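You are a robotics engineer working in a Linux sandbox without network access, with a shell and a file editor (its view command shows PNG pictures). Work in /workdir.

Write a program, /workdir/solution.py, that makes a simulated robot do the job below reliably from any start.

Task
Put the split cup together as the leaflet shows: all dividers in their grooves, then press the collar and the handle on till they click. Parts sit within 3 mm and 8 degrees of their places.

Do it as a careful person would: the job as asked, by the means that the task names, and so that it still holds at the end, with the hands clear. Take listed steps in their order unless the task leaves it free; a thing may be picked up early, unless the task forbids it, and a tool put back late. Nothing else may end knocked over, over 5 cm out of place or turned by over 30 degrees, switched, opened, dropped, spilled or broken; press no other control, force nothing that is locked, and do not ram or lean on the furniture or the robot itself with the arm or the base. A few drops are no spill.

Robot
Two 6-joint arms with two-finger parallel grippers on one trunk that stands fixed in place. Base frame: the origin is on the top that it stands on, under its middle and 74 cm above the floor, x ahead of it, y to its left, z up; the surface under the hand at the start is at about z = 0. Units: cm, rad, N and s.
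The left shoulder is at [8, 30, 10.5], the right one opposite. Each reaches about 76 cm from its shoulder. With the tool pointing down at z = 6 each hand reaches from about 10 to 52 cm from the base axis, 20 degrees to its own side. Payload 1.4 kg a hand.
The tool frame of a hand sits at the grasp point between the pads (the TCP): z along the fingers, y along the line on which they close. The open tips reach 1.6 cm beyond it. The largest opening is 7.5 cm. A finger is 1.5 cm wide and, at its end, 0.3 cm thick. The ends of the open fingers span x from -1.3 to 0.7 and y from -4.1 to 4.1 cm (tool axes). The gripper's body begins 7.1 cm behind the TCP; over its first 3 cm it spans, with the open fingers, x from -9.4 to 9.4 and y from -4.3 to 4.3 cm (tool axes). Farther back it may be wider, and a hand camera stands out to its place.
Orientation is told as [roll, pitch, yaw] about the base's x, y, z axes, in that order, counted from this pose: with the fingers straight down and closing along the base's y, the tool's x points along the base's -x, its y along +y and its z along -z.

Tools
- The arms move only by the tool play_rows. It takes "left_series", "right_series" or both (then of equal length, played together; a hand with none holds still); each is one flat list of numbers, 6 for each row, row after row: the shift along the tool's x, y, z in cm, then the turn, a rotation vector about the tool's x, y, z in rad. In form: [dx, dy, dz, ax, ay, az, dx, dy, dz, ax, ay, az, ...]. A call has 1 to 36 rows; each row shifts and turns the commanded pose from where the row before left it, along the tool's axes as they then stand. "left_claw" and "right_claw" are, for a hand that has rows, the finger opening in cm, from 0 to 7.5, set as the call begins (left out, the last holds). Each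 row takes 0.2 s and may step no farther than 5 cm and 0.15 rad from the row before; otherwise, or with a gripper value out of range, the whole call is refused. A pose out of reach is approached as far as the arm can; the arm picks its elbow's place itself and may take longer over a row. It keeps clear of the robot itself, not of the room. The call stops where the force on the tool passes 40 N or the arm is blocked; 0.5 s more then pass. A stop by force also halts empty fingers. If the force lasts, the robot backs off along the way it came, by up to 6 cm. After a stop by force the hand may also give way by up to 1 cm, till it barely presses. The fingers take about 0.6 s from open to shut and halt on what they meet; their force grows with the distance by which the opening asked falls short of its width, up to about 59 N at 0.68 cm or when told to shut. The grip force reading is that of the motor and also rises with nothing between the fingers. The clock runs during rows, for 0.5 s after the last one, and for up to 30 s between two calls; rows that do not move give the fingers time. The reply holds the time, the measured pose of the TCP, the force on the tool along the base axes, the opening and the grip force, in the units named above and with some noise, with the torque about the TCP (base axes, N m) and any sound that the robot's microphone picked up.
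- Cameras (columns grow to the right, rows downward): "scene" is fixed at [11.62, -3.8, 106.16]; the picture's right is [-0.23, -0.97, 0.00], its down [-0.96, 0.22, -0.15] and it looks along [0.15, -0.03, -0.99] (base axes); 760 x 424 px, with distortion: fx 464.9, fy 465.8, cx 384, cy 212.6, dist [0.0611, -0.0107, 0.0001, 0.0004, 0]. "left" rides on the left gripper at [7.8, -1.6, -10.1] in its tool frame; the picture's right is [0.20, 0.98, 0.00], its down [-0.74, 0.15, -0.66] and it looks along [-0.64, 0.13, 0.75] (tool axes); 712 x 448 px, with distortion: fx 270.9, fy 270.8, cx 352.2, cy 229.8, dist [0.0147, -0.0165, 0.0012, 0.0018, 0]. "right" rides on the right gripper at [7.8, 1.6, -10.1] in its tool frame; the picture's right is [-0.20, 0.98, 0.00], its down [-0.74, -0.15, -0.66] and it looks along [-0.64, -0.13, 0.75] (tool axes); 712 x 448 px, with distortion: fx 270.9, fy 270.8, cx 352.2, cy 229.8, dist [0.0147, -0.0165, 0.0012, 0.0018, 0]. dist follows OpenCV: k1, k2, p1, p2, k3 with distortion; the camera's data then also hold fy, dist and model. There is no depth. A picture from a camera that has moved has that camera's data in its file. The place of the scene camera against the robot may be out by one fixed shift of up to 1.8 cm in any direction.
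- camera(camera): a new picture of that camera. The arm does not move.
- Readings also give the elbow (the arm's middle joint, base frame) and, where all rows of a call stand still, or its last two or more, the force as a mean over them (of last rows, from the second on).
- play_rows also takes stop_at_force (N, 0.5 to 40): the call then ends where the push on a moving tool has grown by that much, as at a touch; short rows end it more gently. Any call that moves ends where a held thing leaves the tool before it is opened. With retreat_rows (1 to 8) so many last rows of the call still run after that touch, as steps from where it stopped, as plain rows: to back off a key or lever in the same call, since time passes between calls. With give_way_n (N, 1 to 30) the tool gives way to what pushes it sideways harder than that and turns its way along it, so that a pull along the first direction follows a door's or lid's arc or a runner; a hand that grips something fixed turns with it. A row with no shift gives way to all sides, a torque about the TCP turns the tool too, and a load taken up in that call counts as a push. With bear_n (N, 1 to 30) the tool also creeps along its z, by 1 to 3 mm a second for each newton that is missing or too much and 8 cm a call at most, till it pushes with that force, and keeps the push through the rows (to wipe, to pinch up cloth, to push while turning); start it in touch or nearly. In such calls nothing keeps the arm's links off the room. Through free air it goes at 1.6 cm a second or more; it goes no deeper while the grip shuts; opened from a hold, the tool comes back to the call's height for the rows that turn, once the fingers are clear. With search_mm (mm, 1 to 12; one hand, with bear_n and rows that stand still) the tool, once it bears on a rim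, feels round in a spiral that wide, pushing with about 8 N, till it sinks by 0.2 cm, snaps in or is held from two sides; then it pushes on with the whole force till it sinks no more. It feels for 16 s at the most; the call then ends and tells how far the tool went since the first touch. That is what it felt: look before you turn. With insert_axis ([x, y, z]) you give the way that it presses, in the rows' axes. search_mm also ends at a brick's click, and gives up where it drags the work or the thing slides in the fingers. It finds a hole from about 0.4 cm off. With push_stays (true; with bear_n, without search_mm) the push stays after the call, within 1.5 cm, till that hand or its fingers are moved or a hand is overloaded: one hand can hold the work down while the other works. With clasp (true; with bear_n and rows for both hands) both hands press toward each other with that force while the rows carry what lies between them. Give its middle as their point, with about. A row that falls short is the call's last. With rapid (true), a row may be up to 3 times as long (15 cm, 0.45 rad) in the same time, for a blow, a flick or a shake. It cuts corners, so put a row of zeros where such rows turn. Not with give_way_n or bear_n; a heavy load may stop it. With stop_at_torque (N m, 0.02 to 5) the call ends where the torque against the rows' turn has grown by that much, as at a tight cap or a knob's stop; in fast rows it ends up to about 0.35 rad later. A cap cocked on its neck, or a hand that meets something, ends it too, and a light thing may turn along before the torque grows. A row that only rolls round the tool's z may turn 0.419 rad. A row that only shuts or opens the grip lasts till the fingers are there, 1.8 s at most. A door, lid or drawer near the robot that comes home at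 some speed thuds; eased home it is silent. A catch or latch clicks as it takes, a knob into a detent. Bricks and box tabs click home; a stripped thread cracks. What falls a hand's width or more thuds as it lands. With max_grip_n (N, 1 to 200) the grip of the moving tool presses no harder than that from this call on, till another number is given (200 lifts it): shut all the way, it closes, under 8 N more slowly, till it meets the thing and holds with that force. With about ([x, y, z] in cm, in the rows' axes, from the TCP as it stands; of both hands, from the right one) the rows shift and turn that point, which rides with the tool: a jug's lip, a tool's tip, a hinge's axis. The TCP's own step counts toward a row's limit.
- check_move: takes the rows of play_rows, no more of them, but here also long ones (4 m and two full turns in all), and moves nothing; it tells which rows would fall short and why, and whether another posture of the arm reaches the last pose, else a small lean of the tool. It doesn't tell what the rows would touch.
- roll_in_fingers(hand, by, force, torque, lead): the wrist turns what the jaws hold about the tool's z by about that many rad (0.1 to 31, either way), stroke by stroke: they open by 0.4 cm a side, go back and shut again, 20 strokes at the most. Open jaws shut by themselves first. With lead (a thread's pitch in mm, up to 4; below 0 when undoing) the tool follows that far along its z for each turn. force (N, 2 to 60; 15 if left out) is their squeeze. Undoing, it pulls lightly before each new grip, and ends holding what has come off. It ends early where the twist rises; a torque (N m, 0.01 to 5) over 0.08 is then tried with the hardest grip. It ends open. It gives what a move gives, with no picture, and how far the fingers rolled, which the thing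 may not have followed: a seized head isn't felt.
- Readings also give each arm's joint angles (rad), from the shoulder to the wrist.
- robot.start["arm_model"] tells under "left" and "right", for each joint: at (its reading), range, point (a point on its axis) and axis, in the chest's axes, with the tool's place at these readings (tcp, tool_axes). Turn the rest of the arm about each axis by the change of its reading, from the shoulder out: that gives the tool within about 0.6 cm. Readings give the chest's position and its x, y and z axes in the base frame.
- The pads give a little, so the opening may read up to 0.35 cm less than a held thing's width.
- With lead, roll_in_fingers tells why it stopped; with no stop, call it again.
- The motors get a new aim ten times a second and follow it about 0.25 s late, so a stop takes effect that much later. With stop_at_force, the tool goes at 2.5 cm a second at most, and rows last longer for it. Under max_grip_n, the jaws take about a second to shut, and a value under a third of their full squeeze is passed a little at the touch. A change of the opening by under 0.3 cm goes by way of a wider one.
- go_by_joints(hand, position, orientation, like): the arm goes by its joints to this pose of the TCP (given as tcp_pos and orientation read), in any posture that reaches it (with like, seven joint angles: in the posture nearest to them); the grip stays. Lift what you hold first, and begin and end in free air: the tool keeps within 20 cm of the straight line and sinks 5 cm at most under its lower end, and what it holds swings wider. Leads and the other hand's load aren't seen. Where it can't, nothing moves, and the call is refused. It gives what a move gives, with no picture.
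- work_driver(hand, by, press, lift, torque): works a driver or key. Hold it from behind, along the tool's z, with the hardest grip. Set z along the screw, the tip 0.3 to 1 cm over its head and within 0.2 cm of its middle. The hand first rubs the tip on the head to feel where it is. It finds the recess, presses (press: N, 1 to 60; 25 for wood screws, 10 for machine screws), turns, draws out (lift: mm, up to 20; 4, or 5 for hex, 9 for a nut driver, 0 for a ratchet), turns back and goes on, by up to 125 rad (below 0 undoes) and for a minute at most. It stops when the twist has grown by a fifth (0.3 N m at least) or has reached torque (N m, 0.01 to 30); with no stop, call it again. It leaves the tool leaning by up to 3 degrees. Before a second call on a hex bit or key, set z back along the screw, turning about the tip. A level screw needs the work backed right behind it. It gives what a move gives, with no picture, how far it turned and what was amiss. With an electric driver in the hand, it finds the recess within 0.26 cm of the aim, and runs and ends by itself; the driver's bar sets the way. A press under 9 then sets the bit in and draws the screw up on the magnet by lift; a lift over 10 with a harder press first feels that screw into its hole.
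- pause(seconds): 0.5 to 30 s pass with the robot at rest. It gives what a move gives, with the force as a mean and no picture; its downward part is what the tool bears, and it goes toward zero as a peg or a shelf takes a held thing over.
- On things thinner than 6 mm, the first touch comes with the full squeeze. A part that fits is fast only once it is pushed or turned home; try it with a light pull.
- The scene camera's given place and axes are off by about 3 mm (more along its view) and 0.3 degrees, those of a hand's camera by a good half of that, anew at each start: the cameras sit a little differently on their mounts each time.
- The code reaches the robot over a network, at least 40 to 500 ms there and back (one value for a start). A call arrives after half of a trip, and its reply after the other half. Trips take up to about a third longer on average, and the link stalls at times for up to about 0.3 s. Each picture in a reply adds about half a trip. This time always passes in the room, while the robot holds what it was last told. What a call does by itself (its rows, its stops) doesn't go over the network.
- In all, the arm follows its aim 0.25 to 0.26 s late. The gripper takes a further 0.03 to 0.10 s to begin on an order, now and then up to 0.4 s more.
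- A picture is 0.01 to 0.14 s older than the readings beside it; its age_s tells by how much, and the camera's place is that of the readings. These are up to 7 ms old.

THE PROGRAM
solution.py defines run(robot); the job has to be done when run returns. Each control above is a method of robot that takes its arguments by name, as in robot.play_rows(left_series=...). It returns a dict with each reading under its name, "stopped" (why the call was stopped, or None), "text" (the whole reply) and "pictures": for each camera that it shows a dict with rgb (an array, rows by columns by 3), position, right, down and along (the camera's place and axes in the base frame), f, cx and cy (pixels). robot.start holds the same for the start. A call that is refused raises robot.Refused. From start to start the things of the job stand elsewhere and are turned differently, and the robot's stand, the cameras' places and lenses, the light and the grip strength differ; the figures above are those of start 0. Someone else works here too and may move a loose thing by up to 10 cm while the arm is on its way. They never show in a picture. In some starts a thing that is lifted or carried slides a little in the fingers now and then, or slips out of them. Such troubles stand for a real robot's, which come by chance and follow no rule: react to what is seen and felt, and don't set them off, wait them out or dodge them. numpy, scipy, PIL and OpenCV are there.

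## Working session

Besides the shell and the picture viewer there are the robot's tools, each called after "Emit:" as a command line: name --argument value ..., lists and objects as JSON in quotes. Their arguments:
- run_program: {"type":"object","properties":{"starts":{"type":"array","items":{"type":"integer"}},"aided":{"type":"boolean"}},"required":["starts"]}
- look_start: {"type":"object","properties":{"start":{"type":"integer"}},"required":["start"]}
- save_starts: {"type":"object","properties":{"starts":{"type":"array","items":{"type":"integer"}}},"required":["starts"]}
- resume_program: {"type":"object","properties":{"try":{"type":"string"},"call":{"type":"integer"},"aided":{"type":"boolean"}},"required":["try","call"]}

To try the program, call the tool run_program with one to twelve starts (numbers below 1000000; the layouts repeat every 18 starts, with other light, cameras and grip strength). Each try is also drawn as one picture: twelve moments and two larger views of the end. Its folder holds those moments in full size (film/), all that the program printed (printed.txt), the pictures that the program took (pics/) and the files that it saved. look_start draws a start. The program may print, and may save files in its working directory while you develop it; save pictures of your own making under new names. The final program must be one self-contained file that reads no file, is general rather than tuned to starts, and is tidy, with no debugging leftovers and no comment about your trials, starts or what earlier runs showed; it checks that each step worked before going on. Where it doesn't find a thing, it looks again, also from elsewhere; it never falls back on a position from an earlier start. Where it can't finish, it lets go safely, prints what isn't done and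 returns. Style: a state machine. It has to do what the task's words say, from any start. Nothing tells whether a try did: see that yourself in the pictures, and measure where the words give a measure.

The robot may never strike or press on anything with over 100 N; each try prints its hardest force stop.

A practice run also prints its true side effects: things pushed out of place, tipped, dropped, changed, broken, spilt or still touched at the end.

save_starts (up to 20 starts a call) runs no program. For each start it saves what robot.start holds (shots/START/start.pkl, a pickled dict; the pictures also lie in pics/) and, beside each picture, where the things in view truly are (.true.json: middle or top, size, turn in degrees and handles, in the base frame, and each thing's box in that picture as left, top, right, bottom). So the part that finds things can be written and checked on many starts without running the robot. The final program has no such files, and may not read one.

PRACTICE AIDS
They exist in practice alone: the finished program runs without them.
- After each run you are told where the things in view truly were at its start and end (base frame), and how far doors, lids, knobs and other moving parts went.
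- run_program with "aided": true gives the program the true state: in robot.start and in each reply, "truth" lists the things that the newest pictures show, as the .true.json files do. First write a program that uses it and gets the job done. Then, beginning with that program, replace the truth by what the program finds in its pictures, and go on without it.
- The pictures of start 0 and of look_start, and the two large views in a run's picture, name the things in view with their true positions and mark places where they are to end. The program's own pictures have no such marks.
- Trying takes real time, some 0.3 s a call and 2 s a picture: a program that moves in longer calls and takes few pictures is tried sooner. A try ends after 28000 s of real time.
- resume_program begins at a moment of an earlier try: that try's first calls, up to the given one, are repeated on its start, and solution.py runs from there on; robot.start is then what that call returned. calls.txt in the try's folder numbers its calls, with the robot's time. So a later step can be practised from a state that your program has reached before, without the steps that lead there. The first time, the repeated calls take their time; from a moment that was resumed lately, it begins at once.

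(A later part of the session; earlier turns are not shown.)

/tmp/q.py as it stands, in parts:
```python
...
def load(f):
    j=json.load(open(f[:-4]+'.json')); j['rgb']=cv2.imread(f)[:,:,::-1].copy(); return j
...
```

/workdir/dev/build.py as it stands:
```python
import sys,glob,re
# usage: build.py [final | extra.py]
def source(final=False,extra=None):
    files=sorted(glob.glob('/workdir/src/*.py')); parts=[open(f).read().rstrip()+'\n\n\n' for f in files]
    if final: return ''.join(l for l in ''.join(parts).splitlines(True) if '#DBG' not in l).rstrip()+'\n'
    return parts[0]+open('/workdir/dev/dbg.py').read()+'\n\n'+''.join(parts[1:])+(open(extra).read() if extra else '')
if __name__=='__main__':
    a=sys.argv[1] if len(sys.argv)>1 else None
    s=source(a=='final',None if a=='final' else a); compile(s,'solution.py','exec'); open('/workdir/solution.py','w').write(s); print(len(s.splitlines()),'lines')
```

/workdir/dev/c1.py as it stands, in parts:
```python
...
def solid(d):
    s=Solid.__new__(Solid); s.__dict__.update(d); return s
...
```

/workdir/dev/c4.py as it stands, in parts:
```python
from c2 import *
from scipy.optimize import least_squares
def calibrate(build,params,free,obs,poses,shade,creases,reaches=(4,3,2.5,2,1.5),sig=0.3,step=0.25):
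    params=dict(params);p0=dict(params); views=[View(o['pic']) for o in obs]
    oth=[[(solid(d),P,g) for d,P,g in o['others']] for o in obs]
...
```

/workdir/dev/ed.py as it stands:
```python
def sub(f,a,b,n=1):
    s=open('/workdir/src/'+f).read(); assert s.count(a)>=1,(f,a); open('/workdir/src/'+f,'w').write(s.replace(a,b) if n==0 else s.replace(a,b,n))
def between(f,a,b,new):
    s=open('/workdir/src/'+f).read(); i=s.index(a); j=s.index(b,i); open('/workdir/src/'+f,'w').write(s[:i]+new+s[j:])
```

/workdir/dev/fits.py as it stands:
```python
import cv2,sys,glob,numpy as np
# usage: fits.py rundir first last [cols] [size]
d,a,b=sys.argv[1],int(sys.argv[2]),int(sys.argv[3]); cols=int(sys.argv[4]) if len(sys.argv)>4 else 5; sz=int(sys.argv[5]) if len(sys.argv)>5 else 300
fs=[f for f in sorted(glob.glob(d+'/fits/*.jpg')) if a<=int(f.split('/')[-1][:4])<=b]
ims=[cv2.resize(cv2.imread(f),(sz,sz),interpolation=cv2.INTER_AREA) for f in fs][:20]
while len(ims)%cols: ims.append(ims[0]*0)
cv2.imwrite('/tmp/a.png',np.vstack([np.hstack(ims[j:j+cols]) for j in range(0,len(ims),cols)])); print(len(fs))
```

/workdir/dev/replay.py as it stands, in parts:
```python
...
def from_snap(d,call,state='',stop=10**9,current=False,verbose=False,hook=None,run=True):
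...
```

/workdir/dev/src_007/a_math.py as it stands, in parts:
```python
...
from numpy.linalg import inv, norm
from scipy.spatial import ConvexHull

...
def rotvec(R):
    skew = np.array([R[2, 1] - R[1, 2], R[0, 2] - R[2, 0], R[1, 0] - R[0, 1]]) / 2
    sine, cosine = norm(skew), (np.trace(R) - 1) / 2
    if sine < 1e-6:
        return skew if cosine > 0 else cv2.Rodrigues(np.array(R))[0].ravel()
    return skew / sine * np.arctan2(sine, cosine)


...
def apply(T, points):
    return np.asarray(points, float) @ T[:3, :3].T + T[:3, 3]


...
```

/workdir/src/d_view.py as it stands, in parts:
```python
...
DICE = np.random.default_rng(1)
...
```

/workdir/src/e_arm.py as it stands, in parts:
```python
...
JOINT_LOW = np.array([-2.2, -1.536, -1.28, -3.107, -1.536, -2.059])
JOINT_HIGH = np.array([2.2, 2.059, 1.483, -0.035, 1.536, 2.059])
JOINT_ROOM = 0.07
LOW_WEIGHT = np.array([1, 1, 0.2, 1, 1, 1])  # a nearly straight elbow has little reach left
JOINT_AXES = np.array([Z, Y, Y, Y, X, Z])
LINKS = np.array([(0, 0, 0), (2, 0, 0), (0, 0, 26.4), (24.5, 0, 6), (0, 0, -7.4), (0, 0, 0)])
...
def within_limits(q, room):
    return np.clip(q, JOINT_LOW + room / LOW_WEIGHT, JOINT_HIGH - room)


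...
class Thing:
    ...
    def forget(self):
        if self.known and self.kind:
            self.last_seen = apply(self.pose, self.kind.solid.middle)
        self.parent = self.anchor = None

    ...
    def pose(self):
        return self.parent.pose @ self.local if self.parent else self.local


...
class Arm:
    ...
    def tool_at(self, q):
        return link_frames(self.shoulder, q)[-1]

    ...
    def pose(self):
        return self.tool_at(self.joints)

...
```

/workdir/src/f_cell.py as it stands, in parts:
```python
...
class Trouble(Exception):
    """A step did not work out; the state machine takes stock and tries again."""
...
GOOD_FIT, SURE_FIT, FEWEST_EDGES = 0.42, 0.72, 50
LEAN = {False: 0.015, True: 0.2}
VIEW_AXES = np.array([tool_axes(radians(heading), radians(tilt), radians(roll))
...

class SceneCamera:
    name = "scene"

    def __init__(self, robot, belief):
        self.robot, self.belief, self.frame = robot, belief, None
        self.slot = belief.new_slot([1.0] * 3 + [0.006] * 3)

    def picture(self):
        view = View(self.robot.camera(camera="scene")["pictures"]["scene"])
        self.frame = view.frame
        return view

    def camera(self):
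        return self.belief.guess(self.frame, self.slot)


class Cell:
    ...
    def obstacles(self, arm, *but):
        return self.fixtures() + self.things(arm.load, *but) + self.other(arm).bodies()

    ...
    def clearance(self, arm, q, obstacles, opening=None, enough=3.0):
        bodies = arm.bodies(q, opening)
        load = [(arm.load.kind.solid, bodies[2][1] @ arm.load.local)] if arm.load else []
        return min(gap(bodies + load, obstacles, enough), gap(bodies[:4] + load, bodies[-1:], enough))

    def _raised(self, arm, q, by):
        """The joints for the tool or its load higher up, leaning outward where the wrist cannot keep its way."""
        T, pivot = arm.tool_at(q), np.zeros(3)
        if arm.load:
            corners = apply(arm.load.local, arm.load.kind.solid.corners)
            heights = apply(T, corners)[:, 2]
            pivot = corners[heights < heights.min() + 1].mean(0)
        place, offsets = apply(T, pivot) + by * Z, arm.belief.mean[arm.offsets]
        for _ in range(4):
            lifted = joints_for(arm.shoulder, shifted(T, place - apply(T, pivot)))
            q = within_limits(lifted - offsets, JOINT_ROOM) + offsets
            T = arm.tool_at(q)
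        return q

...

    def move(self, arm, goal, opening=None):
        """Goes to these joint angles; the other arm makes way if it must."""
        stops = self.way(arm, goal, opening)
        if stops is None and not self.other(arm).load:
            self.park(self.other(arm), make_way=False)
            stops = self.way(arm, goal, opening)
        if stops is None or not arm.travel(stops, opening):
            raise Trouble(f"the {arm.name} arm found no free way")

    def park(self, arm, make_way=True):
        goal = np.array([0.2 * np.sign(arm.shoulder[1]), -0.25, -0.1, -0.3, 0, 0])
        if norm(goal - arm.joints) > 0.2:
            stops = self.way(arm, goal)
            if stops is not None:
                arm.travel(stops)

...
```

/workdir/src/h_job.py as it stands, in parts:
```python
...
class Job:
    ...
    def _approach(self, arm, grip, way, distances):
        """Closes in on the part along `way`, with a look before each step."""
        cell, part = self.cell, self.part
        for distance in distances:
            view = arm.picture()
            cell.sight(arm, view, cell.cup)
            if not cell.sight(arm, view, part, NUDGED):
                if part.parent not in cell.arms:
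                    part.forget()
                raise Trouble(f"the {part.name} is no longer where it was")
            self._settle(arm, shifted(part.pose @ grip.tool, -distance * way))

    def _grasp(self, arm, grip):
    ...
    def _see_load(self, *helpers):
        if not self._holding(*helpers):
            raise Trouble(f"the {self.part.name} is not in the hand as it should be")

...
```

```bash
cd /workdir/dev; cat > w1.py <<'EOF'
import sys; from replay import *
import numpy as np
def why(G,cell,arm,q,opening=None):
    obs=cell.obstacles(arm); names={}
    for k,v in G.items():
        if isinstance(v,G['Solid']): names[id(v)]=k
        if isinstance(v,G['Kind']): names[id(v.solid)]=k
    for k,v in G['LIMBS'].items(): names[id(v)]=f'limb{k}'
    for v in G['FINGERS']: names[id(v)]='finger'
    bodies=arm.bodies(q,opening); load=[(arm.load.kind.solid,bodies[2][1]@arm.load.local)] if arm.load else []
    r=[(round(G['gap']([b],[o],9),2),names.get(id(b[0])),names.get(id(o[0]))) for b in bodies+load for o in obs]
    r+=[(round(G['gap']([b],bodies[-1:],9),2),names.get(id(b[0])),'self') for b in bodies[:4]+load]
    return sorted(r,key=lambda x:x[0])[:3]
def hook(G):
    old=G['Cell'].way
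    def way(s,arm,goal,opening=None):
        t=time.time(); r=old(s,arm,goal,opening)
        print('way',arm.name,None if r is None else len(r),f'{time.time()-t:.1f}s')
        if r is None:
            print(' start',arm.joints,arm.pose[:3,3],why(G,s,arm,arm.joints,opening)); print(' goal',goal,arm.tool_at(goal)[:3,3],why(G,s,arm,goal,opening))
            for q in (arm.joints,goal):
                for h in (2,4.5,7.5,11):
                    u=s._raised(arm,q,h); print('   ',h,u,arm.tool_at(u)[:3,3],why(G,s,arm,u,opening))
        return r
    G['Cell'].way=way
if __name__=='__main__':
    from_snap('/workdir/runs/'+sys.argv[1],int(sys.argv[2]),sys.argv[3],stop=int(sys.argv[4]),hook=hook,current=True)
EOF
python3 w1.py 011_start37 94 bring 95 2>&1 | cut -c1-220 | head -26; python3 w1.py 011_start39 251 hand_over 254 2>&1| cut -c1-220 | head -14;  python3 w1.py 011_start41 211 bring 212 2>&1 | cut -c1-220 | head -12
```

```text
way left None 4.5s
 start [-0.25 -0.03  0.19 -0.32 -0.5  -1.26] [33.02 18.69 14.93] [(np.float64(0.94), 'TALL', 'HOLDER'), (np.float64(2.44), 'TALL', 'BOARD'), (np.float64(4.2), 'TALL', 'SHORT')]
 goal [-0.96  0.45 -0.6  -0.3  -0.28 -0.52] [28.98 -7.43 20.6 ] [(np.float64(1.15), 'TALL', 'CUP'), (np.float64(1.4), 'TALL', 'TALL'), (np.float64(4.35), 'limb1', 'TABLE')]
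    2 [-0.25 -0.02  0.1  -0.24 -0.5  -1.26] [33.02 18.69 16.93] [(np.float64(2.94), 'TALL', 'HOLDER'), (np.float64(4.21), 'TALL', 'SHORT'), (np.float64(4.44), 'TALL', 'BOARD')]
    4.5 [-0.25  0.   -0.02 -0.14 -0.5  -1.26] [33.02 18.69 19.43] [(np.float64(4.23), 'TALL', 'SHORT'), (np.float64(5.44), 'TALL', 'HOLDER'), (np.float64(5.49), 'limb1', 'TABLE')]
    7.5 [-0.25 -0.01 -0.13 -0.06 -0.5  -1.26] [32.62 18.79 22.42] [(np.float64(5.46), 'limb1', 'TABLE'), (np.float64(5.8), 'TALL', 'SHORT'), (np.float64(6.08), 'limb1', 'BOARD')]
    11 [-0.25 -0.17 -0.09 -0.1  -0.5  -1.26] [30.99 19.21 25.7 ] [(np.float64(4.93), 'limb1', 'TABLE'), (np.float64(5.38), 'limb1', 'BOARD'), (np.float64(6.28), 'TALL', 'SHORT')]
    2 [-0.96  0.5  -0.77 -0.19 -0.28 -0.52] [28.98 -7.43 22.6 ] [(np.float64(1.4), 'TALL', 'TALL'), (np.float64(3.15), 'TALL', 'CUP'), (np.float64(4.29), 'limb1', 'TABLE')]
    4.5 [-0.96  0.86 -0.94 -0.06 -0.28 -0.52] [29.84 -8.66 11.47] [(np.float64(-0.88), 'TALL', 'BOARD'), (np.float64(-0.31), 'finger', 'TALL'), (np.float64(-0.19), 'TALL', 'NEST')]
    7.5 [-0.96  0.8  -0.94 -0.06 -0.28 -0.52] [29.76 -8.56 13.91] [(np.float64(-0.14), 'TALL', 'CUP'), (np.float64(0.33), 'finger', 'TALL'), (np.float64(0.75), 'TALL', 'TALL')]
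    11 [-0.96  0.73 -0.94 -0.06 -0.28 -0.52] [29.58 -8.29 16.76] [(np.float64(-0.19), 'TALL', 'CUP'), (np.float64(1.2), 'TALL', 'TALL'), (np.float64(1.47), 'finger', 'TALL')]
way left 3 3.2s
replay: diverged at 94: camera ['camera'] vs play_rows ['left_series']
way left 6 1.5s
way right None 4.8s
 start [-0.18 -0.24 -0.12 -0.29 -0.01 -0.01] [ 33.01 -34.96  28.59] [(np.float64(4.73), 'limb1', 'TABLE'), (np.float64(7.02), 'limb1', 'BOARD'), (9, 'finger', 'TABLE')]
 goal [ 0.9  -1.02  1.   -0.93  0.13  1.64] [ 22.53 -12.61  16.89] [(np.float64(1.3), 'finger', 'finger'), (np.float64(1.48), 'PALM', 'CAMERA_BODY'), (np.float64(1.8), 'finger', 'finger')]
    2 [-0.18 -0.19 -0.25 -0.2  -0.01 -0.01] [ 33.01 -34.96  30.59] [(np.float64(4.86), 'limb1', 'TABLE'), (np.float64(7.41), 'limb1', 'BOARD'), (np.float64(8.46), 'CAMERA_BODY', 'self')]
    4.5 [-0.18 -0.19 -0.34 -0.18 -0.01 -0.01] [ 33.01 -34.96  33.09] [(np.float64(4.87), 'limb1', 'TABLE'), (np.float64(7.41), 'limb1', 'BOARD'), (np.float64(8.69), 'CAMERA_BODY', 'self')]
    7.5 [-0.18 -0.29 -0.31 -0.3  -0.01 -0.01] [ 33.01 -34.96  36.09] [(np.float64(4.63), 'limb1', 'TABLE'), (np.float64(7.12), 'limb1', 'BOARD'), (9, 'finger', 'TABLE')]
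    11 [-0.18 -0.27 -0.43 -0.29 -0.01 -0.01] [ 33.01 -34.96  39.59] [(np.float64(4.66), 'limb1', 'TABLE'), (np.float64(6.97), 'limb1', 'BOARD'), (9, 'finger', 'TABLE')]
    2 [ 0.9  -0.99  0.91 -0.87  0.13  1.64] [ 22.53 -12.61  18.89] [(np.float64(0.55), 'PALM', 'CAMERA_BODY'), (np.float64(0.92), 'finger', 'CAMERA_BODY'), (np.float64(1.74), 'finger', 'finger')]
    4.5 [ 0.9  -0.95  0.8  -0.8   0.13  1.64] [ 22.53 -12.61  21.39] [(np.float64(-0.55), 'finger', 'CAMERA_BODY'), (np.float64(1.26), 'PALM', 'CAMERA_BODY'), (np.float64(1.91), 'finger', 'PALM')]
    7.5 [ 0.9  -0.9   0.67 -0.72  0.13  1.64] [ 22.53 -12.61  24.39] [(np.float64(-1.28), 'finger', 'CAMERA_BODY'), (np.float64(1.96), 'finger', 'CAMERA_BODY'), (np.float64(2.08), 'PALM', 'CAMERA_BODY')]
    11 [ 0.9  -0.83  0.5  -0.62  0.13  1.64] [ 22.53 -12.61  27.89] [(np.float64(-0.07), 'finger', 'CAMERA_BODY'), (np.float64(-0.03), 'finger', 'CAMERA_BODY'), (np.float64(4.03), 'finger', 'PALM')]
hand_over: the right arm found no free way
replay: end
way left None 0.2s
 start [-1.31  0.92 -0.85 -0.41  0.42  0.89] [ 23.15 -20.47   6.94] [(np.float64(1.0), 'limb1', 'POLE'), (np.float64(1.08), 'limb2', 'POLE'), (np.float64(2.32), 'COLLAR', 'limb1')]
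 goal [-0.85  0.46 -0.28 -0.59 -0.33 -0.64] [33.61 -6.02 12.53] [(np.float64(1.02), 'finger', 'SHORT'), (np.float64(1.35), 'COLLAR', 'SHORT'), (np.float64(1.35), 'COLLAR', 'SHORT')]
    2 [-1.31  1.19 -0.94 -0.07  0.42  0.89] [ 20.99 -12.36  -2.79] [(np.float64(-2.46), 'finger', 'TABLE'), (np.float64(-2.46), 'COLLAR', 'TABLE'), (np.float64(-2.42), 'finger', 'TABLE')]
    4.5 [-1.31  1.14 -0.94 -0.07  0.42  0.89] [ 21.13 -12.88  -0.92] [(np.float64(-2.49), 'finger', 'TABLE'), (np.float64(-2.49), 'COLLAR', 'TABLE'), (np.float64(-2.45), 'finger', 'TABLE')]
    7.5 [-1.31  1.09 -0.94 -0.07  0.42  0.89] [ 21.27 -13.4    1.4 ] [(np.float64(-2.49), 'COLLAR', 'TABLE'), (np.float64(-0.88), 'finger', 'BOARD'), (np.float64(-0.87), 'finger', 'BOARD')]
    11 [-1.31  1.03 -0.94 -0.07  0.42  0.89] [ 21.39 -13.86   4.06] [(np.float64(-1.61), 'COLLAR', 'TABLE'), (np.float64(-0.89), 'COLLAR', 'BOARD'), (np.float64(0.36), 'finger', 'BOARD')]
    2 [-0.85  0.47 -0.38 -0.51 -0.33 -0.64] [33.61 -6.02 14.53] [(np.float64(1.53), 'finger', 'SHORT'), (np.float64(1.88), 'COLLAR', 'SHORT'), (np.float64(1.91), 'COLLAR', 'TALL')]
    4.5 [-0.85  0.49 -0.52 -0.39 -0.33 -0.64] [33.61 -6.02 17.03] [(np.float64(2.77), 'finger', 'TALL'), (np.float64(2.8), 'COLLAR', 'TALL'), (np.float64(2.8), 'COLLAR', 'TALL')]
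    7.5 [-0.85  0.55 -0.73 -0.23 -0.33 -0.64] [33.61 -6.02 20.03] [(np.float64(4.25), 'limb1', 'TABLE'), (np.float64(4.8), 'finger', 'TALL'), (np.float64(4.8), 'finger', 'TALL')]
    11 [-0.85  0.86 -0.94 -0.07 -0.33 -0.64] [34.1  -6.58 11.3 ] [(np.float64(0.07), 'COLLAR', 'CUP'), (np.float64(0.42), 'COLLAR', 'SHORT'), (np.float64(0.47), 'COLLAR', 'TALL')]
way left None 0.2s
```

```bash
cd /workdir/dev; python3 fits.py ../runs/011_start36 238 270 5 300; grep -h 'merit' ../runs/011_start*/log.txt | awk '{for(i=1;i<=NF;i++) if($i=="merit"){m=$(i+1)}; n=$3; if($0~/divider/) n="div"; else if($0~/cup/) n="cup"; else if($0~/collar/) n="collar"; else n="handle"; b=int(m*10); h[n" "b]++} END{for(k in h) print k,h[k]}' | sort | tr '\n' ';'
```

```text
12
collar 5 2;collar 6 29;collar 7 24;collar 8 4;cup 0 2;cup 3 3;cup 4 10;cup 5 32;cup 6 127;cup 7 169;cup 8 143;cup 9 16;div 0 8;div 3 2;div 4 5;div 5 12;div 6 31;div 7 117;div 8 208;div 9 8;handle 0 3;handle 1 7;handle 2 9;handle 3 4;handle 4 5;handle 5 13;handle 6 34;handle 7 35;handle 8 12;
```

View /tmp/a.png

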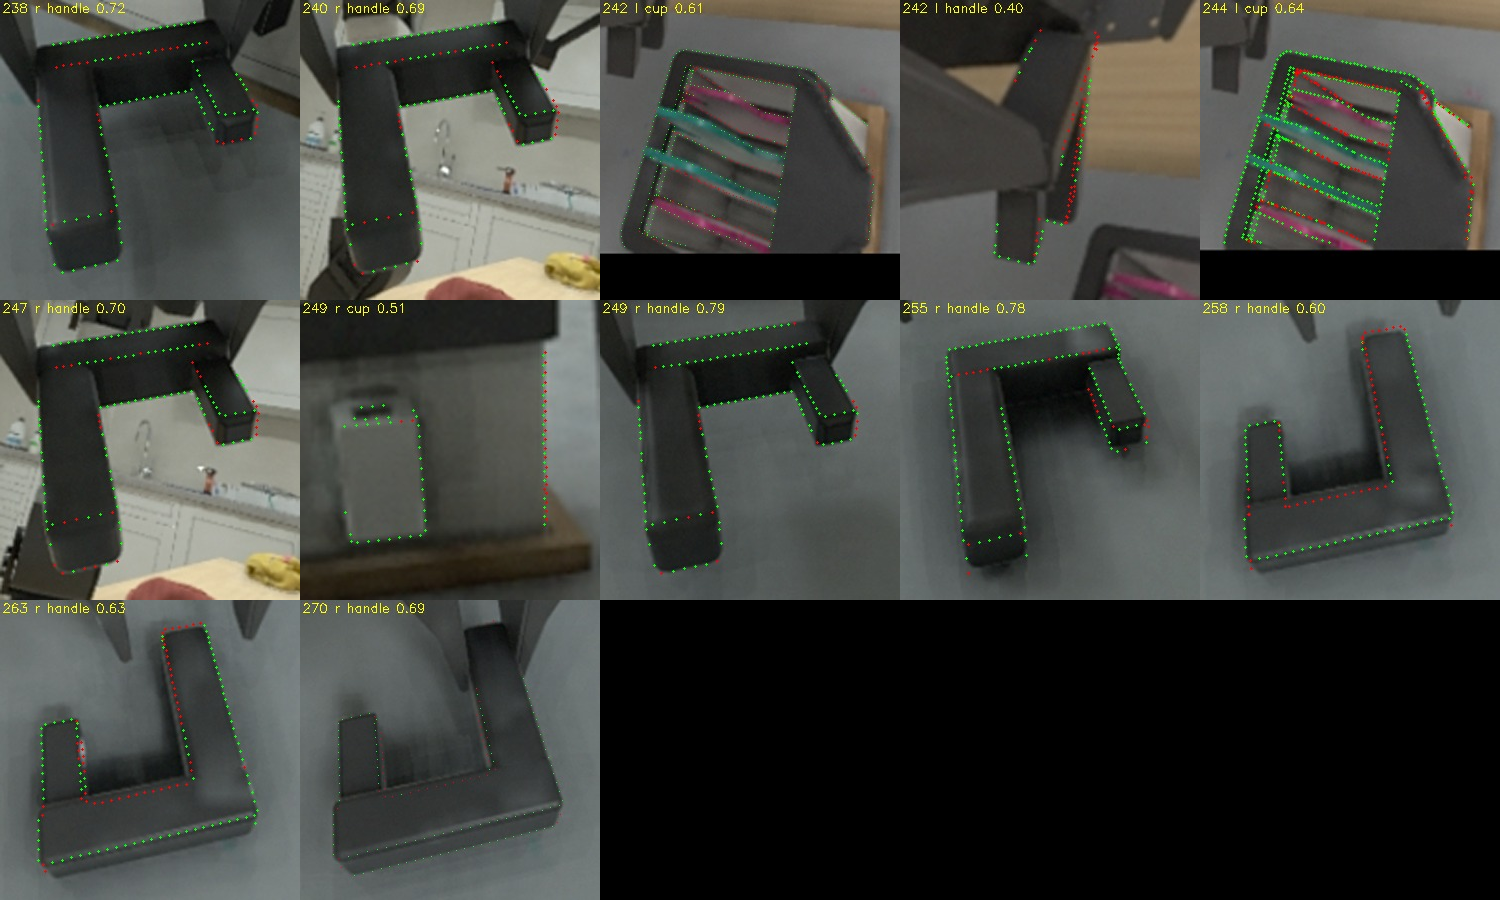

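```bash
cd /workdir/dev; cat > /tmp/e.py <<'EOF'
import sys; sys.path.insert(0,'/workdir/dev')
from ed import *
sub('a_math.py','from scipy.spatial import ConvexHull','from scipy.optimize import least_squares\nfrom scipy.sparse.csgraph import dijkstra\nfrom scipy.spatial import ConvexHull')
between('f_cell.py','    def _raised(self, arm, q, by):','    def move(self, arm, goal','''    def _displaced(self, arm, q, by):
        """The joints for the tool, or the foot of its load, shifted so; the hand leans where its joints require it."""
        T, pivot, offsets = arm.tool_at(q), np.zeros(3), arm.belief.mean[arm.offsets]
        if arm.load:
            corners = apply(arm.load.local, arm.load.kind.solid.corners)
            heights = apply(T, corners)[:, 2]
            pivot = corners[heights < heights.min() + 1].mean(0)

        def miss(joints):
            U = arm.tool_at(joints)
            return np.r_[apply(U, pivot) - apply(T, pivot) - by, 4 * rotvec(U[:3, :3] @ T[:3, :3].T)]

        bounds = [within_limits(limit, JOINT_ROOM) + offsets for limit in (JOINT_LOW, JOINT_HIGH)]
        return least_squares(miss, np.clip(q, *bounds), bounds=bounds, xtol=1e-3, max_nfev=12).x

    def way(self, arm, goal, opening=None):
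        """Joint stops that lead to the goal clear of everything, or None.

        The stops are chosen from poses above and behind the way's two ends, and from random high ones.
        """
        start, obstacles = arm.joints, self.obstacles(arm)
        ends = [(arm.tool_at(q)[:3, 3], self.clearance(arm, q, obstacles, opening)) for q in (start, goal)]

        def clear(q, wanted):
            """The pose keeps the wanted clearance, or near the way's two ends about what they have."""
            tip = arm.tool_at(q)[:3, 3]
            need = min(wanted, *(room - 0.15 + 0.3 * max(norm((tip - at)[:2]), norm(tip - at) - 5) for at, room in ends))
            return need <= -0.3 or self.clearance(arm, q, obstacles, opening, need + 0.01) >= need

        def free(a, b, wanted):
            count = int(np.abs(b - a) @ JOINT_REACH / 2.5) + 2
            return all(clear(a + (b - a) * k / count, wanted) for k in sorted(range(1, count), key=lambda k: -(k & -k)))

        if free(start, goal, 2.5):
            return [goal]
        stops = [self._displaced(arm, q, distance * direction) for q in (start, goal)
                 for direction in (Z, -arm.tool_at(q)[:3, 2]) for distance in (2, 4.5, 7.5, 11)]
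        for wanted, more in ((2.5, 8), (1.0, 12), (1.0, 30)):
            for _ in range(more):
                middle = start + (goal - start) * DICE.uniform()
                middle[1:4] += (PARKED - middle)[1:4] * DICE.uniform(0.3, 1)
                stops.append(within_limits(middle + DICE.normal(0, 0.01 * more + 0.1, 6), JOINT_ROOM))
            nodes = np.array([start, goal] + [q for q in stops if clear(q, wanted)])
            route = shortest_route(norm((nodes[:, None] - nodes) * JOINT_REACH, axis=2) + 2,
                                   lambda a, b: free(nodes[a], nodes[b], wanted))
            if route:
                return list(nodes[route])
        return None

''')
sub('f_cell.py','''class SceneCamera:''','''def shortest_route(lengths, free):
    """The nodes after node 0 on the shortest route to node 1 whose legs are all free, or None."""
    passed = set()
    while True:
        distances, before = dijkstra(lengths, indices=0, return_predecessors=True)
        if np.isinf(distances[1]):
            return None
        route = [1]
        while route[0]:
            route.insert(0, before[route[0]])
        for a, b in sorted(zip(route, route[1:]), key=min):
            if (a, b) not in passed and not free(a, b):
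                lengths[a, b] = lengths[b, a] = np.inf
                break
            passed.add((a, b))
        else:
            return route[1:]


class SceneCamera:''')
sub('f_cell.py','''        goal = np.array([0.2 * np.sign(arm.shoulder[1]), -0.25, -0.1, -0.3, 0, 0])
''','''        goal = PARKED * [np.sign(arm.shoulder[1]), 1, 1, 1, 1, 1]
''')
sub('f_cell.py','LEAN = {','PARKED = np.array([0.2, -0.25, -0.1, -0.3, 0, 0])\nLEAN = {')
sub('e_arm.py','JOINT_AXES = ','JOINT_REACH = np.array([45, 45, 40, 25, 20, 10])  # how far each joint sweeps the hand, per rad\nJOINT_AXES = ')
sub('h_job.py','''                if part.parent not in cell.arms:
                    part.forget()
                raise Trouble(f"the {part.name} is no longer where it was")
''','''                if part.parent not in cell.arms:
                    part.forget()
                    raise Trouble(f"the {part.name} is no longer where it was")
                self._see_load()
''')
EOF
python3 /tmp/e.py; sed -i 's/u=s._raised(arm,q,h)/u=s._displaced(arm,q,h*G["Z"])/' w1.py; python3 w1.py 011_start37 94 bring 95 2>&1 | cut -c1-220 | head -26; python3 w1.py 011_start39 251 hand_over 254 2>&1| cut -c1-220 | head -14;  python3 w1.py 011_start41 211 bring 212 2>&1 | cut -c1-220 | head -12
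```

```text
way left 3 4.1s
replay: diverged at 94: camera ['camera'] vs play_rows ['left_series']
way left 2 1.1s
way right 2 4.0s
replay: diverged at 253: camera ['camera'] vs play_rows ['right_series', 'right_claw']
way left 5 2.1s
replay: diverged at 211: camera ['camera'] vs play_rows ['left_series']
```

```bash
cd /workdir/dev; cat > w2.py <<'EOF'
import sys,glob; from w1 import *
import io,contextlib
for r in sys.argv[1:]:
    out=[]
    for f in sorted(glob.glob(f'/workdir/runs/{r}/snaps/*.pkl')):
        n,st=os.path.basename(f)[:-4].split('_',1)
        if st in ('pick','bring','hand_over','set_down','finish'):
            b=io.StringIO()
            with contextlib.redirect_stdout(b): from_snap('/workdir/runs/'+r,int(n),st,stop=int(n)+2,hook=hook,current=True)
            out.append(st[0]+':'+','.join(' '.join(l.split()[2:]) for l in b.getvalue().splitlines() if l.startswith('way')))
    print(r,' | '.join(out))
EOF
(timeout 560 python3 w2.py 011_start36 011_start39 &  timeout 560 python3 w2.py 011_start37 011_start41; wait) 2>&1 | cut -c1-600; ./lg 010_start20 0 999 | grep -B12 -A8 TROUBLE
```

```text
011_start37 p:1 0.3s,1 0.4s | b:2 2.1s,2 1.5s | p:1 0.3s,2 2.5s | b:3 4.7s | b:3 4.9s,1 0.4s | p:1 0.4s,2 1.2s | b:2 1.8s,2 1.4s | p:1 0.4s,2 1.2s | b:3 6.2s,2 2.0s | p:2 1.3s,1 0.3s | b:2 5.2s,2 3.1s | p:1 0.3s,1 0.5s | h:1 0.4s,1 0.4s | b:3 3.8s,2 1.3s | f:2 1.2s,1 0.3s
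011_start41 p:3 1.4s | b:2 2.1s,2 2.3s | p:1 0.5s,2 3.6s | b:3 6.1s,1 0.6s | p:1 0.6s,2 1.2s | b:2 1.9s,1 0.6s | p:1 0.7s,2 1.7s | b:3 9.7s,1 0.6s | p:1 0.6s,2 2.3s | b:5 2.8s | b:5 3.5s | b:5 3.2s | b:5 3.3s,1 0.6s | p:1 0.5s,1 0.7s | h:3 5.5s,2 2.3s | b:2 8.6s,2 4.1s | f:3 3.6s,1 0.6s
011_start36 p:2 1.6s | b:2 1.7s,2 1.4s | p:2 1.6s,2 1.5s | b:3 3.9s,1 0.5s | p:1 0.5s,2 1.1s | b:2 1.6s,2 2.1s | p:1 0.5s,2 1.4s | b:3 5.9s,2 2.3s | p:2 1.4s,1 0.4s | b:3 4.0s,1 0.4s | p:1 0.5s,3 2.2s | h:2 1.2s,1 0.2s | s:2 1.7s | p:1 0.4s,2 0.9s | h:3 1.6s,2 1.3s | b:3 6.5s,2 3.2s | f:2 2.9s,1 0.7s
011_start39 p:2 1.4s | b:2 2.1s,2 2.4s | p:1 0.7s,3 2.1s | s:2 8.5s | p:1 0.1s | b:3 7.7s,1 0.7s | p:1 0.6s,2 1.7s | b:3 1.7s,2 2.1s | p:1 0.6s,2 2.7s | b:2 7.6s,2 1.8s | p:2 1.9s,2 1.6s | b:2 4.3s,1 0.3s | p:3 2.6s,1 0.9s | h:2 2.0s,2 7.1s | h:1 0.1s,2 6.2s | h:1 0.1s,2 6.1s | h:1 0.0s,2 5.9s | h:1 0.1s,2 6.6s | h:2 1.3s,2 3.5s | b:3 2.4s,2 3.1s | f:2 2.3s,1 0.3s
[129] engaged h=6.15 [-. .19 .01] [.6 -.3 .3] sd [.04 .03 .03] [.2 .3 .2] inhand [-.1 -.01 -.08 .02 -.34 .25]
[129] STATE draw_back first short
[132] STATE align first short
[135] lined h=6.50 [-.03 .02 .13] [.1 -. -.] sd [.04 .02 .03] [.2 .3 .2] inhand [-.11 -.01 -.07 -.02 -.34 .24]
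[135] STATE engage first short
[136] pushed 0 [.02 .03 -.59] left lag [-.07 -.02 -.12] F [.9, -.2, 1.4] open .21 grip 55.7
[138] engaged h=6.15 [-.02 .03 -.58] [-.1 .3 .] sd [.04 .03 .03] [.2 .3 .2] inhand [-.11 -.01 -.07 . -.26 .25]
[138] STATE lower first short
[139] lowered [-.02 -.03 4.56] left lag [-.04 .06 .21] F [1.8, -1.0, 1.4] open .21 grip 55.9
[140] lowered [-.09 .04 2.52] left lag [-.07 -.06 .04] F [2.6, -1.9, .7] open .21 grip 55.9
[141] lowered [.09 -.05 .62] left lag [.04 .08 -.12] F [1.6, -.5, 2.1] open .21 grip 56.3
[142] home [.1 .02 -.02] left lag [.03 -.01 -.49] F [1.2, -.4, 4.2] open .21 grip 56.8
[144] TROUBLE the first short is not in the hand as it should be
[144] STATE recover first short
[149] STATE make_plan first short
[149] PLAN left w0.28 at[-.3 . 8.8] z[. -.5 -.9] x[-. .9 -.5] room0.24 c0.0 | seat left w0.28 at[-.3 . 8.8] z[. -.5 -.9] x[-. .9 -.5] room0.29 c1.0 | meet None | spot Non
[149] STATE bring first short
[151] helper [26.54 -6.48 14.72] [.64 .51 -.57] 22.931398202561127
[153] arrived h=7.75 [.03 .02 -.04] [.1 -.1 .] sd [.05 .03 .03] [.2 .4 .2] inhand [-.12 -.01 -.08 -.02 -.36 .24]
[157] r:first short merit .19 n 84 mis 0 [. -. -.03] [-. . -.] REJ
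[157] lined h=7.05 [.02 -.03 -.14] [-.3 .1 .] sd [.07 .03 .05] [.2 .5 .2] inhand [-.12 -.01 -.08 -.02 -.4 .22]
```

```bash
cd /workdir/dev; ./lg 010_start20 142 149 all; python3 fits.py ../runs/010_start20 143 149 5 300
```

```text
[142] home [.1 .02 -.02] left lag [.03 -.01 -.49] F [1.2, -.4, 4.2] open .21 grip 56.8
[143] l:cup merit .83 n 401 mis 1 [.13 -.01 -.04] [-.1 -.1 -.1] 
[143] l:first short merit .66 n 21 mis 0 [-. -. -.] [-. -. -.] 
[144] r:cup merit .71 n 419 mis 1 [-. -.04 -.04] [-. -.1 .1] 
[144] r:first short merit .68 n 18 mis 0 [.15 . -.02] [. -.6 -.] 
[144] TROUBLE the first short is not in the hand as it should be
[144] STATE recover first short
[145] l:cup merit .83 n 401 mis 0 [. . .01] [-. . -.] 
[146] r:cup merit .70 n 395 mis 4 [-.02 .07 .08] [.1 . .] 
[149] l:cup merit .78 n 340 mis 0 [-.08 .02 .02] [-. .1 .1] 
[149] l:first short merit .86 n 90 mis 0 [.01 -. .] [-. -. .] 
[149] STATE make_plan first short
[149] PLAN left w0.28 at[-.3 . 8.8] z[. -.5 -.9] x[-. .9 -.5] room0.24 c0.0 | seat left w0.28 at[-.3 . 8.8] z[. -.5 -.9] x[-. .9 -.5] room0.29 c1.0 | meet None | spot Non
[149] STATE bring first short
8
```

View /tmp/a.png

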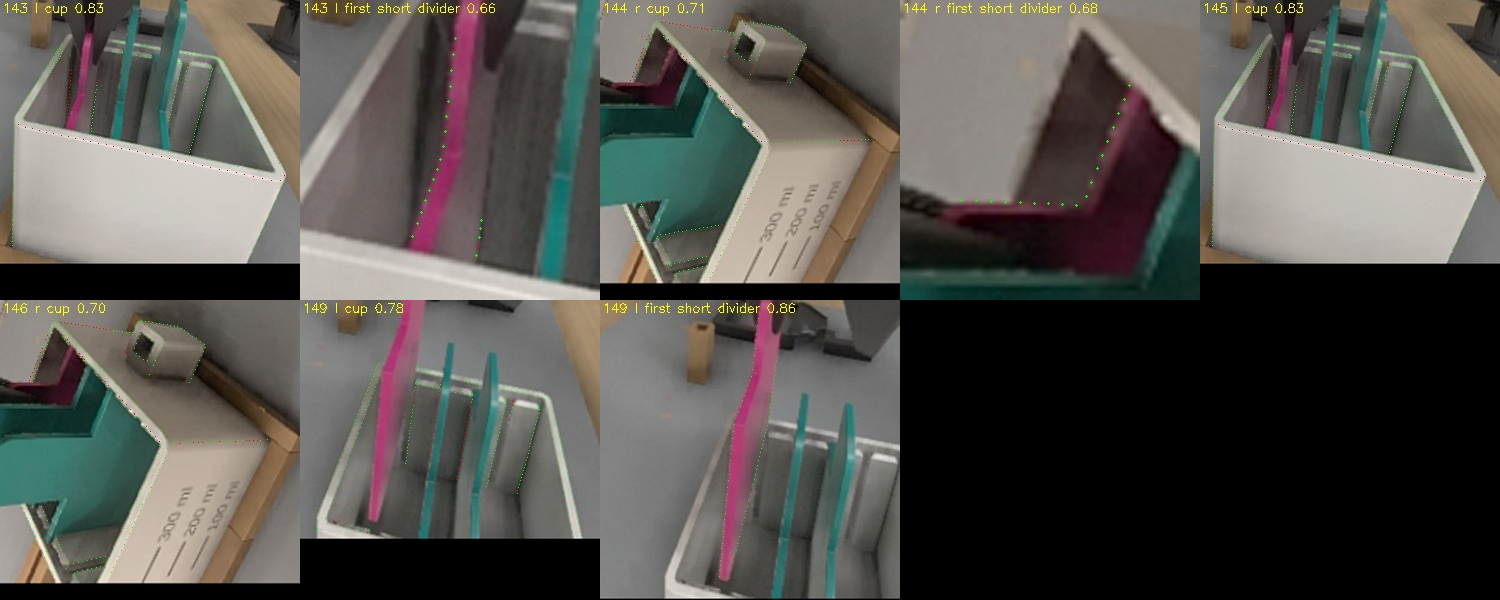

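```bash
cd /workdir/dev; python3 build.py
```

```text
2025 lines
```

Emit:
run_program --starts '[40,42,43,44,45,46,47,48]' --aided true

```text
start 40: the program ran to its end; ended at 1152 s after 400 calls; force stops 0; side effects: none; picture: runs/012_start40/film.png
truly, at the start (base frame, cm): tall divider middle [26.5, 6.0, 7.2], turned -90.0 degrees; tall divider middle [33.5, 18.0, 7.2], turned -90.0 degrees; short divider middle [26.5, 18.0, 6.3], turned -90.0 degrees; short divider middle [33.5, 6.0, 6.3], turned -90.0 degrees; spout collar middle [22.5, -29.3, 2.7], turned -14.0 degrees; cup handle middle [44.3, -22.0, 3.6], turned -154.0 degrees; split cup middle [29.5, -9.1, 5.3], turned -90.0 degrees; divider board middle [35.5, -8.0, 3.4], turned -90.0 degrees; folded teal painting shirt middle [38.0, 56.5, 3.1], turned -89.0 degrees; folded teal painting shirt middle [39.0, 56.9, 1.0], turned -91.0 degrees; split cup leaflet middle [63.0, -8.0, 13.3], turned -90.0 degrees; red long-sleeved shirt middle [11.2, 57.4, 2.5]
truly, at the end (base frame, cm): tall divider middle [30.4, -8.0, 7.6], turned -90.0 degrees; tall divider middle [28.6, -8.0, 7.6], turned -90.0 degrees; short divider middle [26.9, -8.0, 6.7], turned -90.0 degrees; short divider middle [32.0, -8.0, 6.7], turned -90.0 degrees; spout collar middle [29.5, -6.7, 8.7], turned -90.0 degrees; cup handle middle [29.5, -15.4, 5.4], turned -89.0 degrees; folded teal painting shirt middle [38.0, 56.5, 3.1], turned -89.0 degrees; folded teal painting shirt middle [39.0, 56.9, 1.0], turned -91.0 degrees; split cup middle [29.5, -9.1, 5.3], turned -90.0 degrees; divider board middle [35.5, -8.0, 3.4], turned -90.0 degrees; red long-sleeved shirt middle [11.2, 57.4, 2.5];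 split cup leaflet middle [63.0, -8.0, 13.3], turned -90.0 degrees
The cup is put together.

start 42: the program ran to its end; ended at 1038 s after 409 calls; force stops 1, the hardest at 40 N; side effects: none; picture: runs/012_start42/film.png
truly, at the start (base frame, cm): tall divider middle [26.5, 1.0, 7.2], turned -90.0 degrees; tall divider middle [33.5, 13.0, 7.2], turned -90.0 degrees; short divider middle [26.5, 13.0, 6.3], turned -90.0 degrees; short divider middle [33.5, 1.0, 6.3], turned -90.0 degrees; spout collar middle [40.2, -31.6, 2.7], turned 29.0 degrees; cup handle middle [40.6, -6.9, 2.6], turned -65.0 degrees; split cup middle [29.5, -14.1, 5.3], turned -90.0 degrees; divider board middle [35.5, -13.0, 3.4], turned -90.0 degrees; folded teal painting shirt middle [38.0, 51.5, 3.1], turned -89.0 degrees; folded teal painting shirt middle [39.0, 51.9, 1.0], turned -91.0 degrees; split cup leaflet middle [63.2, -16.6, 13.3], turned -90.0 degrees
truly, at the end (base frame, cm): tall divider middle [30.3, -13.0, 7.6], turned -90.0 degrees; tall divider middle [28.6, -13.0, 7.6], turned -90.0 degrees; short divider middle [27.0, -13.0, 6.7], turned -90.0 degrees; short divider middle [32.0, -13.0, 6.7], turned -90.0 degrees; spout collar middle [29.5, -11.6, 8.7], turned -90.0 degrees; cup handle middle [40.1, -5.1, 3.6], turned -23.0 degrees; split cup middle [29.5, -14.0, 5.3], turned -90.0 degrees; divider board middle [35.5, -13.0, 3.4], turned -90.0 degrees; folded teal painting shirt middle [38.0, 51.5, 3.1], turned -89.0 degrees; folded teal painting shirt middle [39.0, 51.9, 1.0], turned -91.0 degrees; red long-sleeved shirt middle [11.2, 52.4, 2.5]; split cup leaflet middle [63.2, -16.6, 13.3], turned -90.0 degrees
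pick: the collar is no longer where it was
hand_over: the right hand was stopped
pick: the right arm found no free way
pick: the right arm found no free way
pick: the right arm found no free way
pick: the right arm found no free way
pick: the right arm found no free way
pick: the right arm found no free way
pick: the right arm found no free way
Not done: handle

start 43: the program ran to its end; ended at 882 s after 348 calls; force stops 1, the hardest at 44 N; side effects: none; picture: runs/012_start43/film.png
truly, at the start (base frame, cm): tall divider middle [26.5, 6.0, 7.2], turned -90.0 degrees; tall divider middle [33.5, 18.0, 7.2], turned -90.0 degrees; short divider middle [26.5, 18.0, 6.3], turned -90.0 degrees; short divider middle [33.5, 6.0, 6.3], turned -90.0 degrees; spout collar middle [45.2, -17.9, 2.7], turned -177.0 degrees; cup handle middle [41.1, 1.8, 2.6], turned 145.0 degrees; split cup middle [29.5, -9.1, 5.3], turned -90.0 degrees; divider board middle [35.5, -8.0, 3.4], turned -90.0 degrees; folded teal painting shirt middle [38.0, 56.5, 3.1], turned -89.0 degrees; folded teal painting shirt middle [39.0, 56.9, 1.0], turned -91.0 degrees; split cup leaflet middle [63.2, -9.7, 13.3], turned -90.0 degrees; red long-sleeved shirt middle [11.2, 57.4, 2.5]
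truly, at the end (base frame, cm): tall divider middle [30.4, -8.1, 7.6], turned -90.0 degrees; tall divider middle [28.7, -8.1, 7.6], turned -90.0 degrees; short divider middle [27.1, -8.0, 6.7], turned -90.0 degrees; short divider middle [32.1, -8.1, 6.7], turned -90.0 degrees; spout collar middle [29.6, -6.7, 8.7], turned -90.0 degrees; cup handle middle [29.5, -15.5, 5.4], turned -91.0 degrees; folded teal painting shirt middle [38.0, 56.5, 3.1], turned -89.0 degrees; folded teal painting shirt middle [39.0, 56.9, 1.0], turned -91.0 degrees; split cup middle [29.6, -9.1, 5.3], turned -90.0 degrees; divider board middle [35.5, -8.0, 3.4], turned -90.0 degrees; red long-sleeved shirt middle [11.2, 57.4, 2.5]; split cup leaflet middle [63.2, -9.7, 13.3], turned -90.0 degrees
align: the left hand was stopped
The cup is put together.

start 44: the program ran to its end; ended at 859 s after 385 calls; force stops 0; side effects: none; picture: runs/012_start44/film.png
truly, at the start (base frame, cm): tall divider middle [26.5, 6.0, 7.2], turned -90.0 degrees; tall divider middle [33.5, 18.0, 7.2], turned -90.0 degrees; short divider middle [26.5, 18.0, 6.3], turned -90.0 degrees; short divider middle [33.5, 6.0, 6.3], turned -90.0 degrees; spout collar middle [44.1, -14.0, 2.7], turned 17.0 degrees; cup handle middle [28.1, -26.8, 2.6], turned 144.0 degrees; split cup middle [29.5, -9.1, 5.3], turned -90.0 degrees; divider board middle [35.5, -8.0, 3.4], turned -90.0 degrees; folded teal painting shirt middle [38.0, 56.5, 3.1], turned -89.0 degrees; folded teal painting shirt middle [39.0, 56.9, 1.0], turned -91.0 degrees; split cup leaflet middle [63.0, -8.0, 13.3], turned -90.0 degrees; red long-sleeved shirt middle [11.2, 57.4, 2.5]
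truly, at the end (base frame, cm): tall divider middle [30.4, -8.0, 7.6], turned -90.0 degrees; tall divider middle [28.6, -8.0, 7.6], turned -90.0 degrees; short divider middle [26.9, -8.0, 6.7], turned -90.0 degrees; short divider middle [32.0, -8.0, 6.7], turned -90.0 degrees; spout collar middle [29.5, -6.7, 8.7], turned -90.0 degrees; cup handle middle [29.5, -15.4, 5.4], turned -89.0 degrees; folded teal painting shirt middle [38.0, 56.5, 3.1], turned -89.0 degrees; folded teal painting shirt middle [39.0, 56.9, 1.0], turned -91.0 degrees; split cup middle [29.5, -9.1, 5.3], turned -90.0 degrees; divider board middle [35.5, -8.0, 3.4], turned -90.0 degrees; red long-sleeved shirt middle [11.2, 57.4, 2.5]
make_plan: no grip takes the handle to its seat
The cup is put together.

start 45: the program ran to its end; ended at 1611 s after 379 calls; force stops 0; side effects: none; picture: runs/012_start45/film.png
truly, at the start (base frame, cm): tall divider middle [26.5, 16.0, 7.2], turned -90.0 degrees; tall divider middle [33.5, 28.0, 7.2], turned -90.0 degrees; short divider middle [26.5, 28.0, 6.3], turned -90.0 degrees; short divider middle [33.5, 16.0, 6.3], turned -90.0 degrees; spout collar middle [24.5, -22.7, 2.7], turned 86.0 degrees; cup handle middle [23.5, 10.6, 2.6], turned -97.0 degrees; divider board middle [35.5, 2.0, 3.4], turned -90.0 degrees; split cup middle [29.5, 0.9, 5.3], turned -90.0 degrees; split cup leaflet middle [63.0, 2.0, 13.3], turned -90.0 degrees; folded teal painting shirt middle [38.0, 66.5, 3.1], turned -89.0 degrees; folded teal painting shirt middle [39.0, 66.9, 1.0], turned -91.0 degrees
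truly, at the end (base frame, cm): tall divider middle [30.3, 2.0, 7.6], turned -90.0 degrees; tall divider middle [33.5, 28.2, 7.2], turned -90.0 degrees; short divider middle [26.5, 27.9, 6.3], turned -90.0 degrees; short divider middle [33.5, 16.0, 6.3], turned -90.0 degrees; spout collar middle [24.5, -22.8, 2.7], turned 86.0 degrees; cup handle middle [23.5, 10.6, 2.6], turned -97.0 degrees; folded teal painting shirt middle [38.0, 66.5, 3.1], turned -89.0 degrees; split cup middle [29.5, 1.0, 5.3], turned -90.0 degrees; folded teal painting shirt middle [39.0, 66.9, 1.0], turned -91.0 degrees; divider board middle [35.5, 2.0, 3.4], turned -90.0 degrees
make_plan: no grip takes the second tall divider to its seat
pick: the second tall divider is no longer where it was
pick: the second tall divider is no longer where it was
pick: the second tall divider is no longer where it was
find: the second tall divider is not to be seen
pick: the second tall divider is no longer where it was
pick: the second tall divider is no longer where it was
make_plan: no grip takes the second tall divider to its seat
Not done: second tall divider, first short divider, second short divider, collar, handle

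start 46: the program ran to its end; ended at 643 s after 285 calls; force stops 0; side effects: none; picture: runs/012_start46/film.png
truly, at the start (base frame, cm): tall divider middle [26.5, 16.0, 7.2], turned -90.0 degrees; tall divider middle [33.5, 28.0, 7.2], turned -90.0 degrees; short divider middle [26.5, 28.0, 6.3], turned -90.0 degrees; short divider middle [33.5, 16.0, 6.3], turned -90.0 degrees; spout collar middle [38.7, -17.4, 2.7], turned 108.0 degrees; cup handle middle [47.9, 6.9, 2.6], turned 163.0 degrees; divider board middle [35.5, 2.0, 3.4], turned -90.0 degrees; split cup middle [29.5, 0.9, 5.3], turned -90.0 degrees; split cup leaflet middle [63.1, 1.8, 13.3], turned -90.0 degrees; folded teal painting shirt middle [38.0, 66.5, 3.1], turned -89.0 degrees; folded teal painting shirt middle [39.0, 66.9, 1.0], turned -91.0 degrees
truly, at the end (base frame, cm): tall divider middle [30.3, 2.0, 7.6], turned -90.0 degrees; tall divider middle [28.6, 2.0, 7.6], turned -90.0 degrees; short divider middle [26.9, 2.0, 6.7], turned -90.0 degrees; short divider middle [32.0, 2.0, 6.7], turned -90.0 degrees; spout collar middle [29.5, 3.4, 8.7], turned -90.0 degrees; cup handle middle [29.4, -5.4, 5.4], turned -91.0 degrees; folded teal painting shirt middle [38.0, 66.5, 3.1], turned -89.0 degrees; split cup middle [29.5, 1.0, 5.3], turned -90.0 degrees; folded teal painting shirt middle [39.0, 66.9, 1.0], turned -91.0 degrees; divider board middle [35.5, 2.0, 3.4], turned -90.0 degrees
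The cup is put together.

start 47: the program ran to its end; ended at 1119 s after 514 calls; force stops 0; side effects: none; picture: runs/012_start47/film.png
truly, at the start (base frame, cm): tall divider middle [26.5, 11.0, 7.2], turned -90.0 degrees; tall divider middle [33.5, 23.0, 7.2], turned -90.0 degrees; short divider middle [26.5, 23.0, 6.3], turned -90.0 degrees; short divider middle [33.5, 11.0, 6.3], turned -90.0 degrees; spout collar middle [33.7, -21.4, 2.7], turned 124.0 degrees; cup handle middle [45.6, -2.5, 2.6], turned -15.0 degrees; split cup middle [29.5, -4.0, 5.3], turned -90.0 degrees; divider board middle [35.5, -3.0, 3.4], turned -90.0 degrees; folded teal painting shirt middle [38.0, 61.5, 3.1], turned -89.0 degrees; folded teal painting shirt middle [39.0, 61.9, 1.0], turned -91.0 degrees; split cup leaflet middle [63.0, -3.0, 13.3], turned -90.0 degrees; red long-sleeved shirt middle [11.2, 62.4, 2.5]
truly, at the end (base frame, cm): tall divider middle [30.4, -3.0, 7.6], turned -90.0 degrees; tall divider middle [28.7, -3.0, 7.6], turned -90.0 degrees; short divider middle [27.1, -3.0, 6.7], turned -90.0 degrees; short divider middle [32.1, -3.0, 6.7], turned -90.0 degrees; spout collar middle [29.5, -1.7, 8.7], turned -90.0 degrees; cup handle middle [29.6, -10.4, 5.4], turned -90.0 degrees; folded teal painting shirt middle [38.0, 61.5, 3.1], turned -89.0 degrees; folded teal painting shirt middle [39.0, 61.9, 1.0], turned -91.0 degrees; split cup middle [29.6, -4.1, 5.3], turned -90.0 degrees; divider board middle [35.5, -3.0, 3.4], turned -90.0 degrees; red long-sleeved shirt middle [11.2, 62.4, 2.5]
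pick: the handle is no longer where it was
align: the handle does not go in
The cup is put together.

start 48: the program ran to its end; ended at 716 s after 309 calls; force stops 0; side effects: none; picture: runs/012_start48/film.png
truly, at the start (base frame, cm): tall divider middle [26.5, 16.0, 7.2], turned -90.0 degrees; tall divider middle [33.5, 28.0, 7.2], turned -90.0 degrees; short divider middle [26.5, 28.0, 6.3], turned -90.0 degrees; short divider middle [33.5, 16.0, 6.3], turned -90.0 degrees; spout collar middle [20.9, -21.2, 2.7], turned -33.0 degrees; cup handle middle [45.0, 10.1, 2.6], turned -36.0 degrees; divider board middle [35.5, 2.0, 3.4], turned -90.0 degrees; split cup middle [29.5, 0.9, 5.3], turned -90.0 degrees; split cup leaflet middle [63.0, 2.0, 13.3], turned -90.0 degrees; folded teal painting shirt middle [38.0, 66.5, 3.1], turned -89.0 degrees; folded teal painting shirt middle [39.0, 66.9, 1.0], turned -91.0 degrees
truly, at the end (base frame, cm): tall divider middle [30.3, 2.0, 7.6], turned -90.0 degrees; tall divider middle [28.6, 2.0, 7.6], turned -90.0 degrees; short divider middle [27.0, 2.0, 6.7], turned -90.0 degrees; short divider middle [32.0, 2.0, 6.7], turned -90.0 degrees; spout collar middle [29.5, 3.3, 8.7], turned -90.0 degrees; cup handle middle [29.5, -5.4, 5.4], turned -89.0 degrees; split cup middle [29.5, 0.9, 5.3], turned -90.0 degrees; folded teal painting shirt middle [38.0, 66.5, 3.1], turned -89.0 degrees; divider board middle [35.5, 2.0, 3.4], turned -90.0 degrees
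The cup is put together.
```

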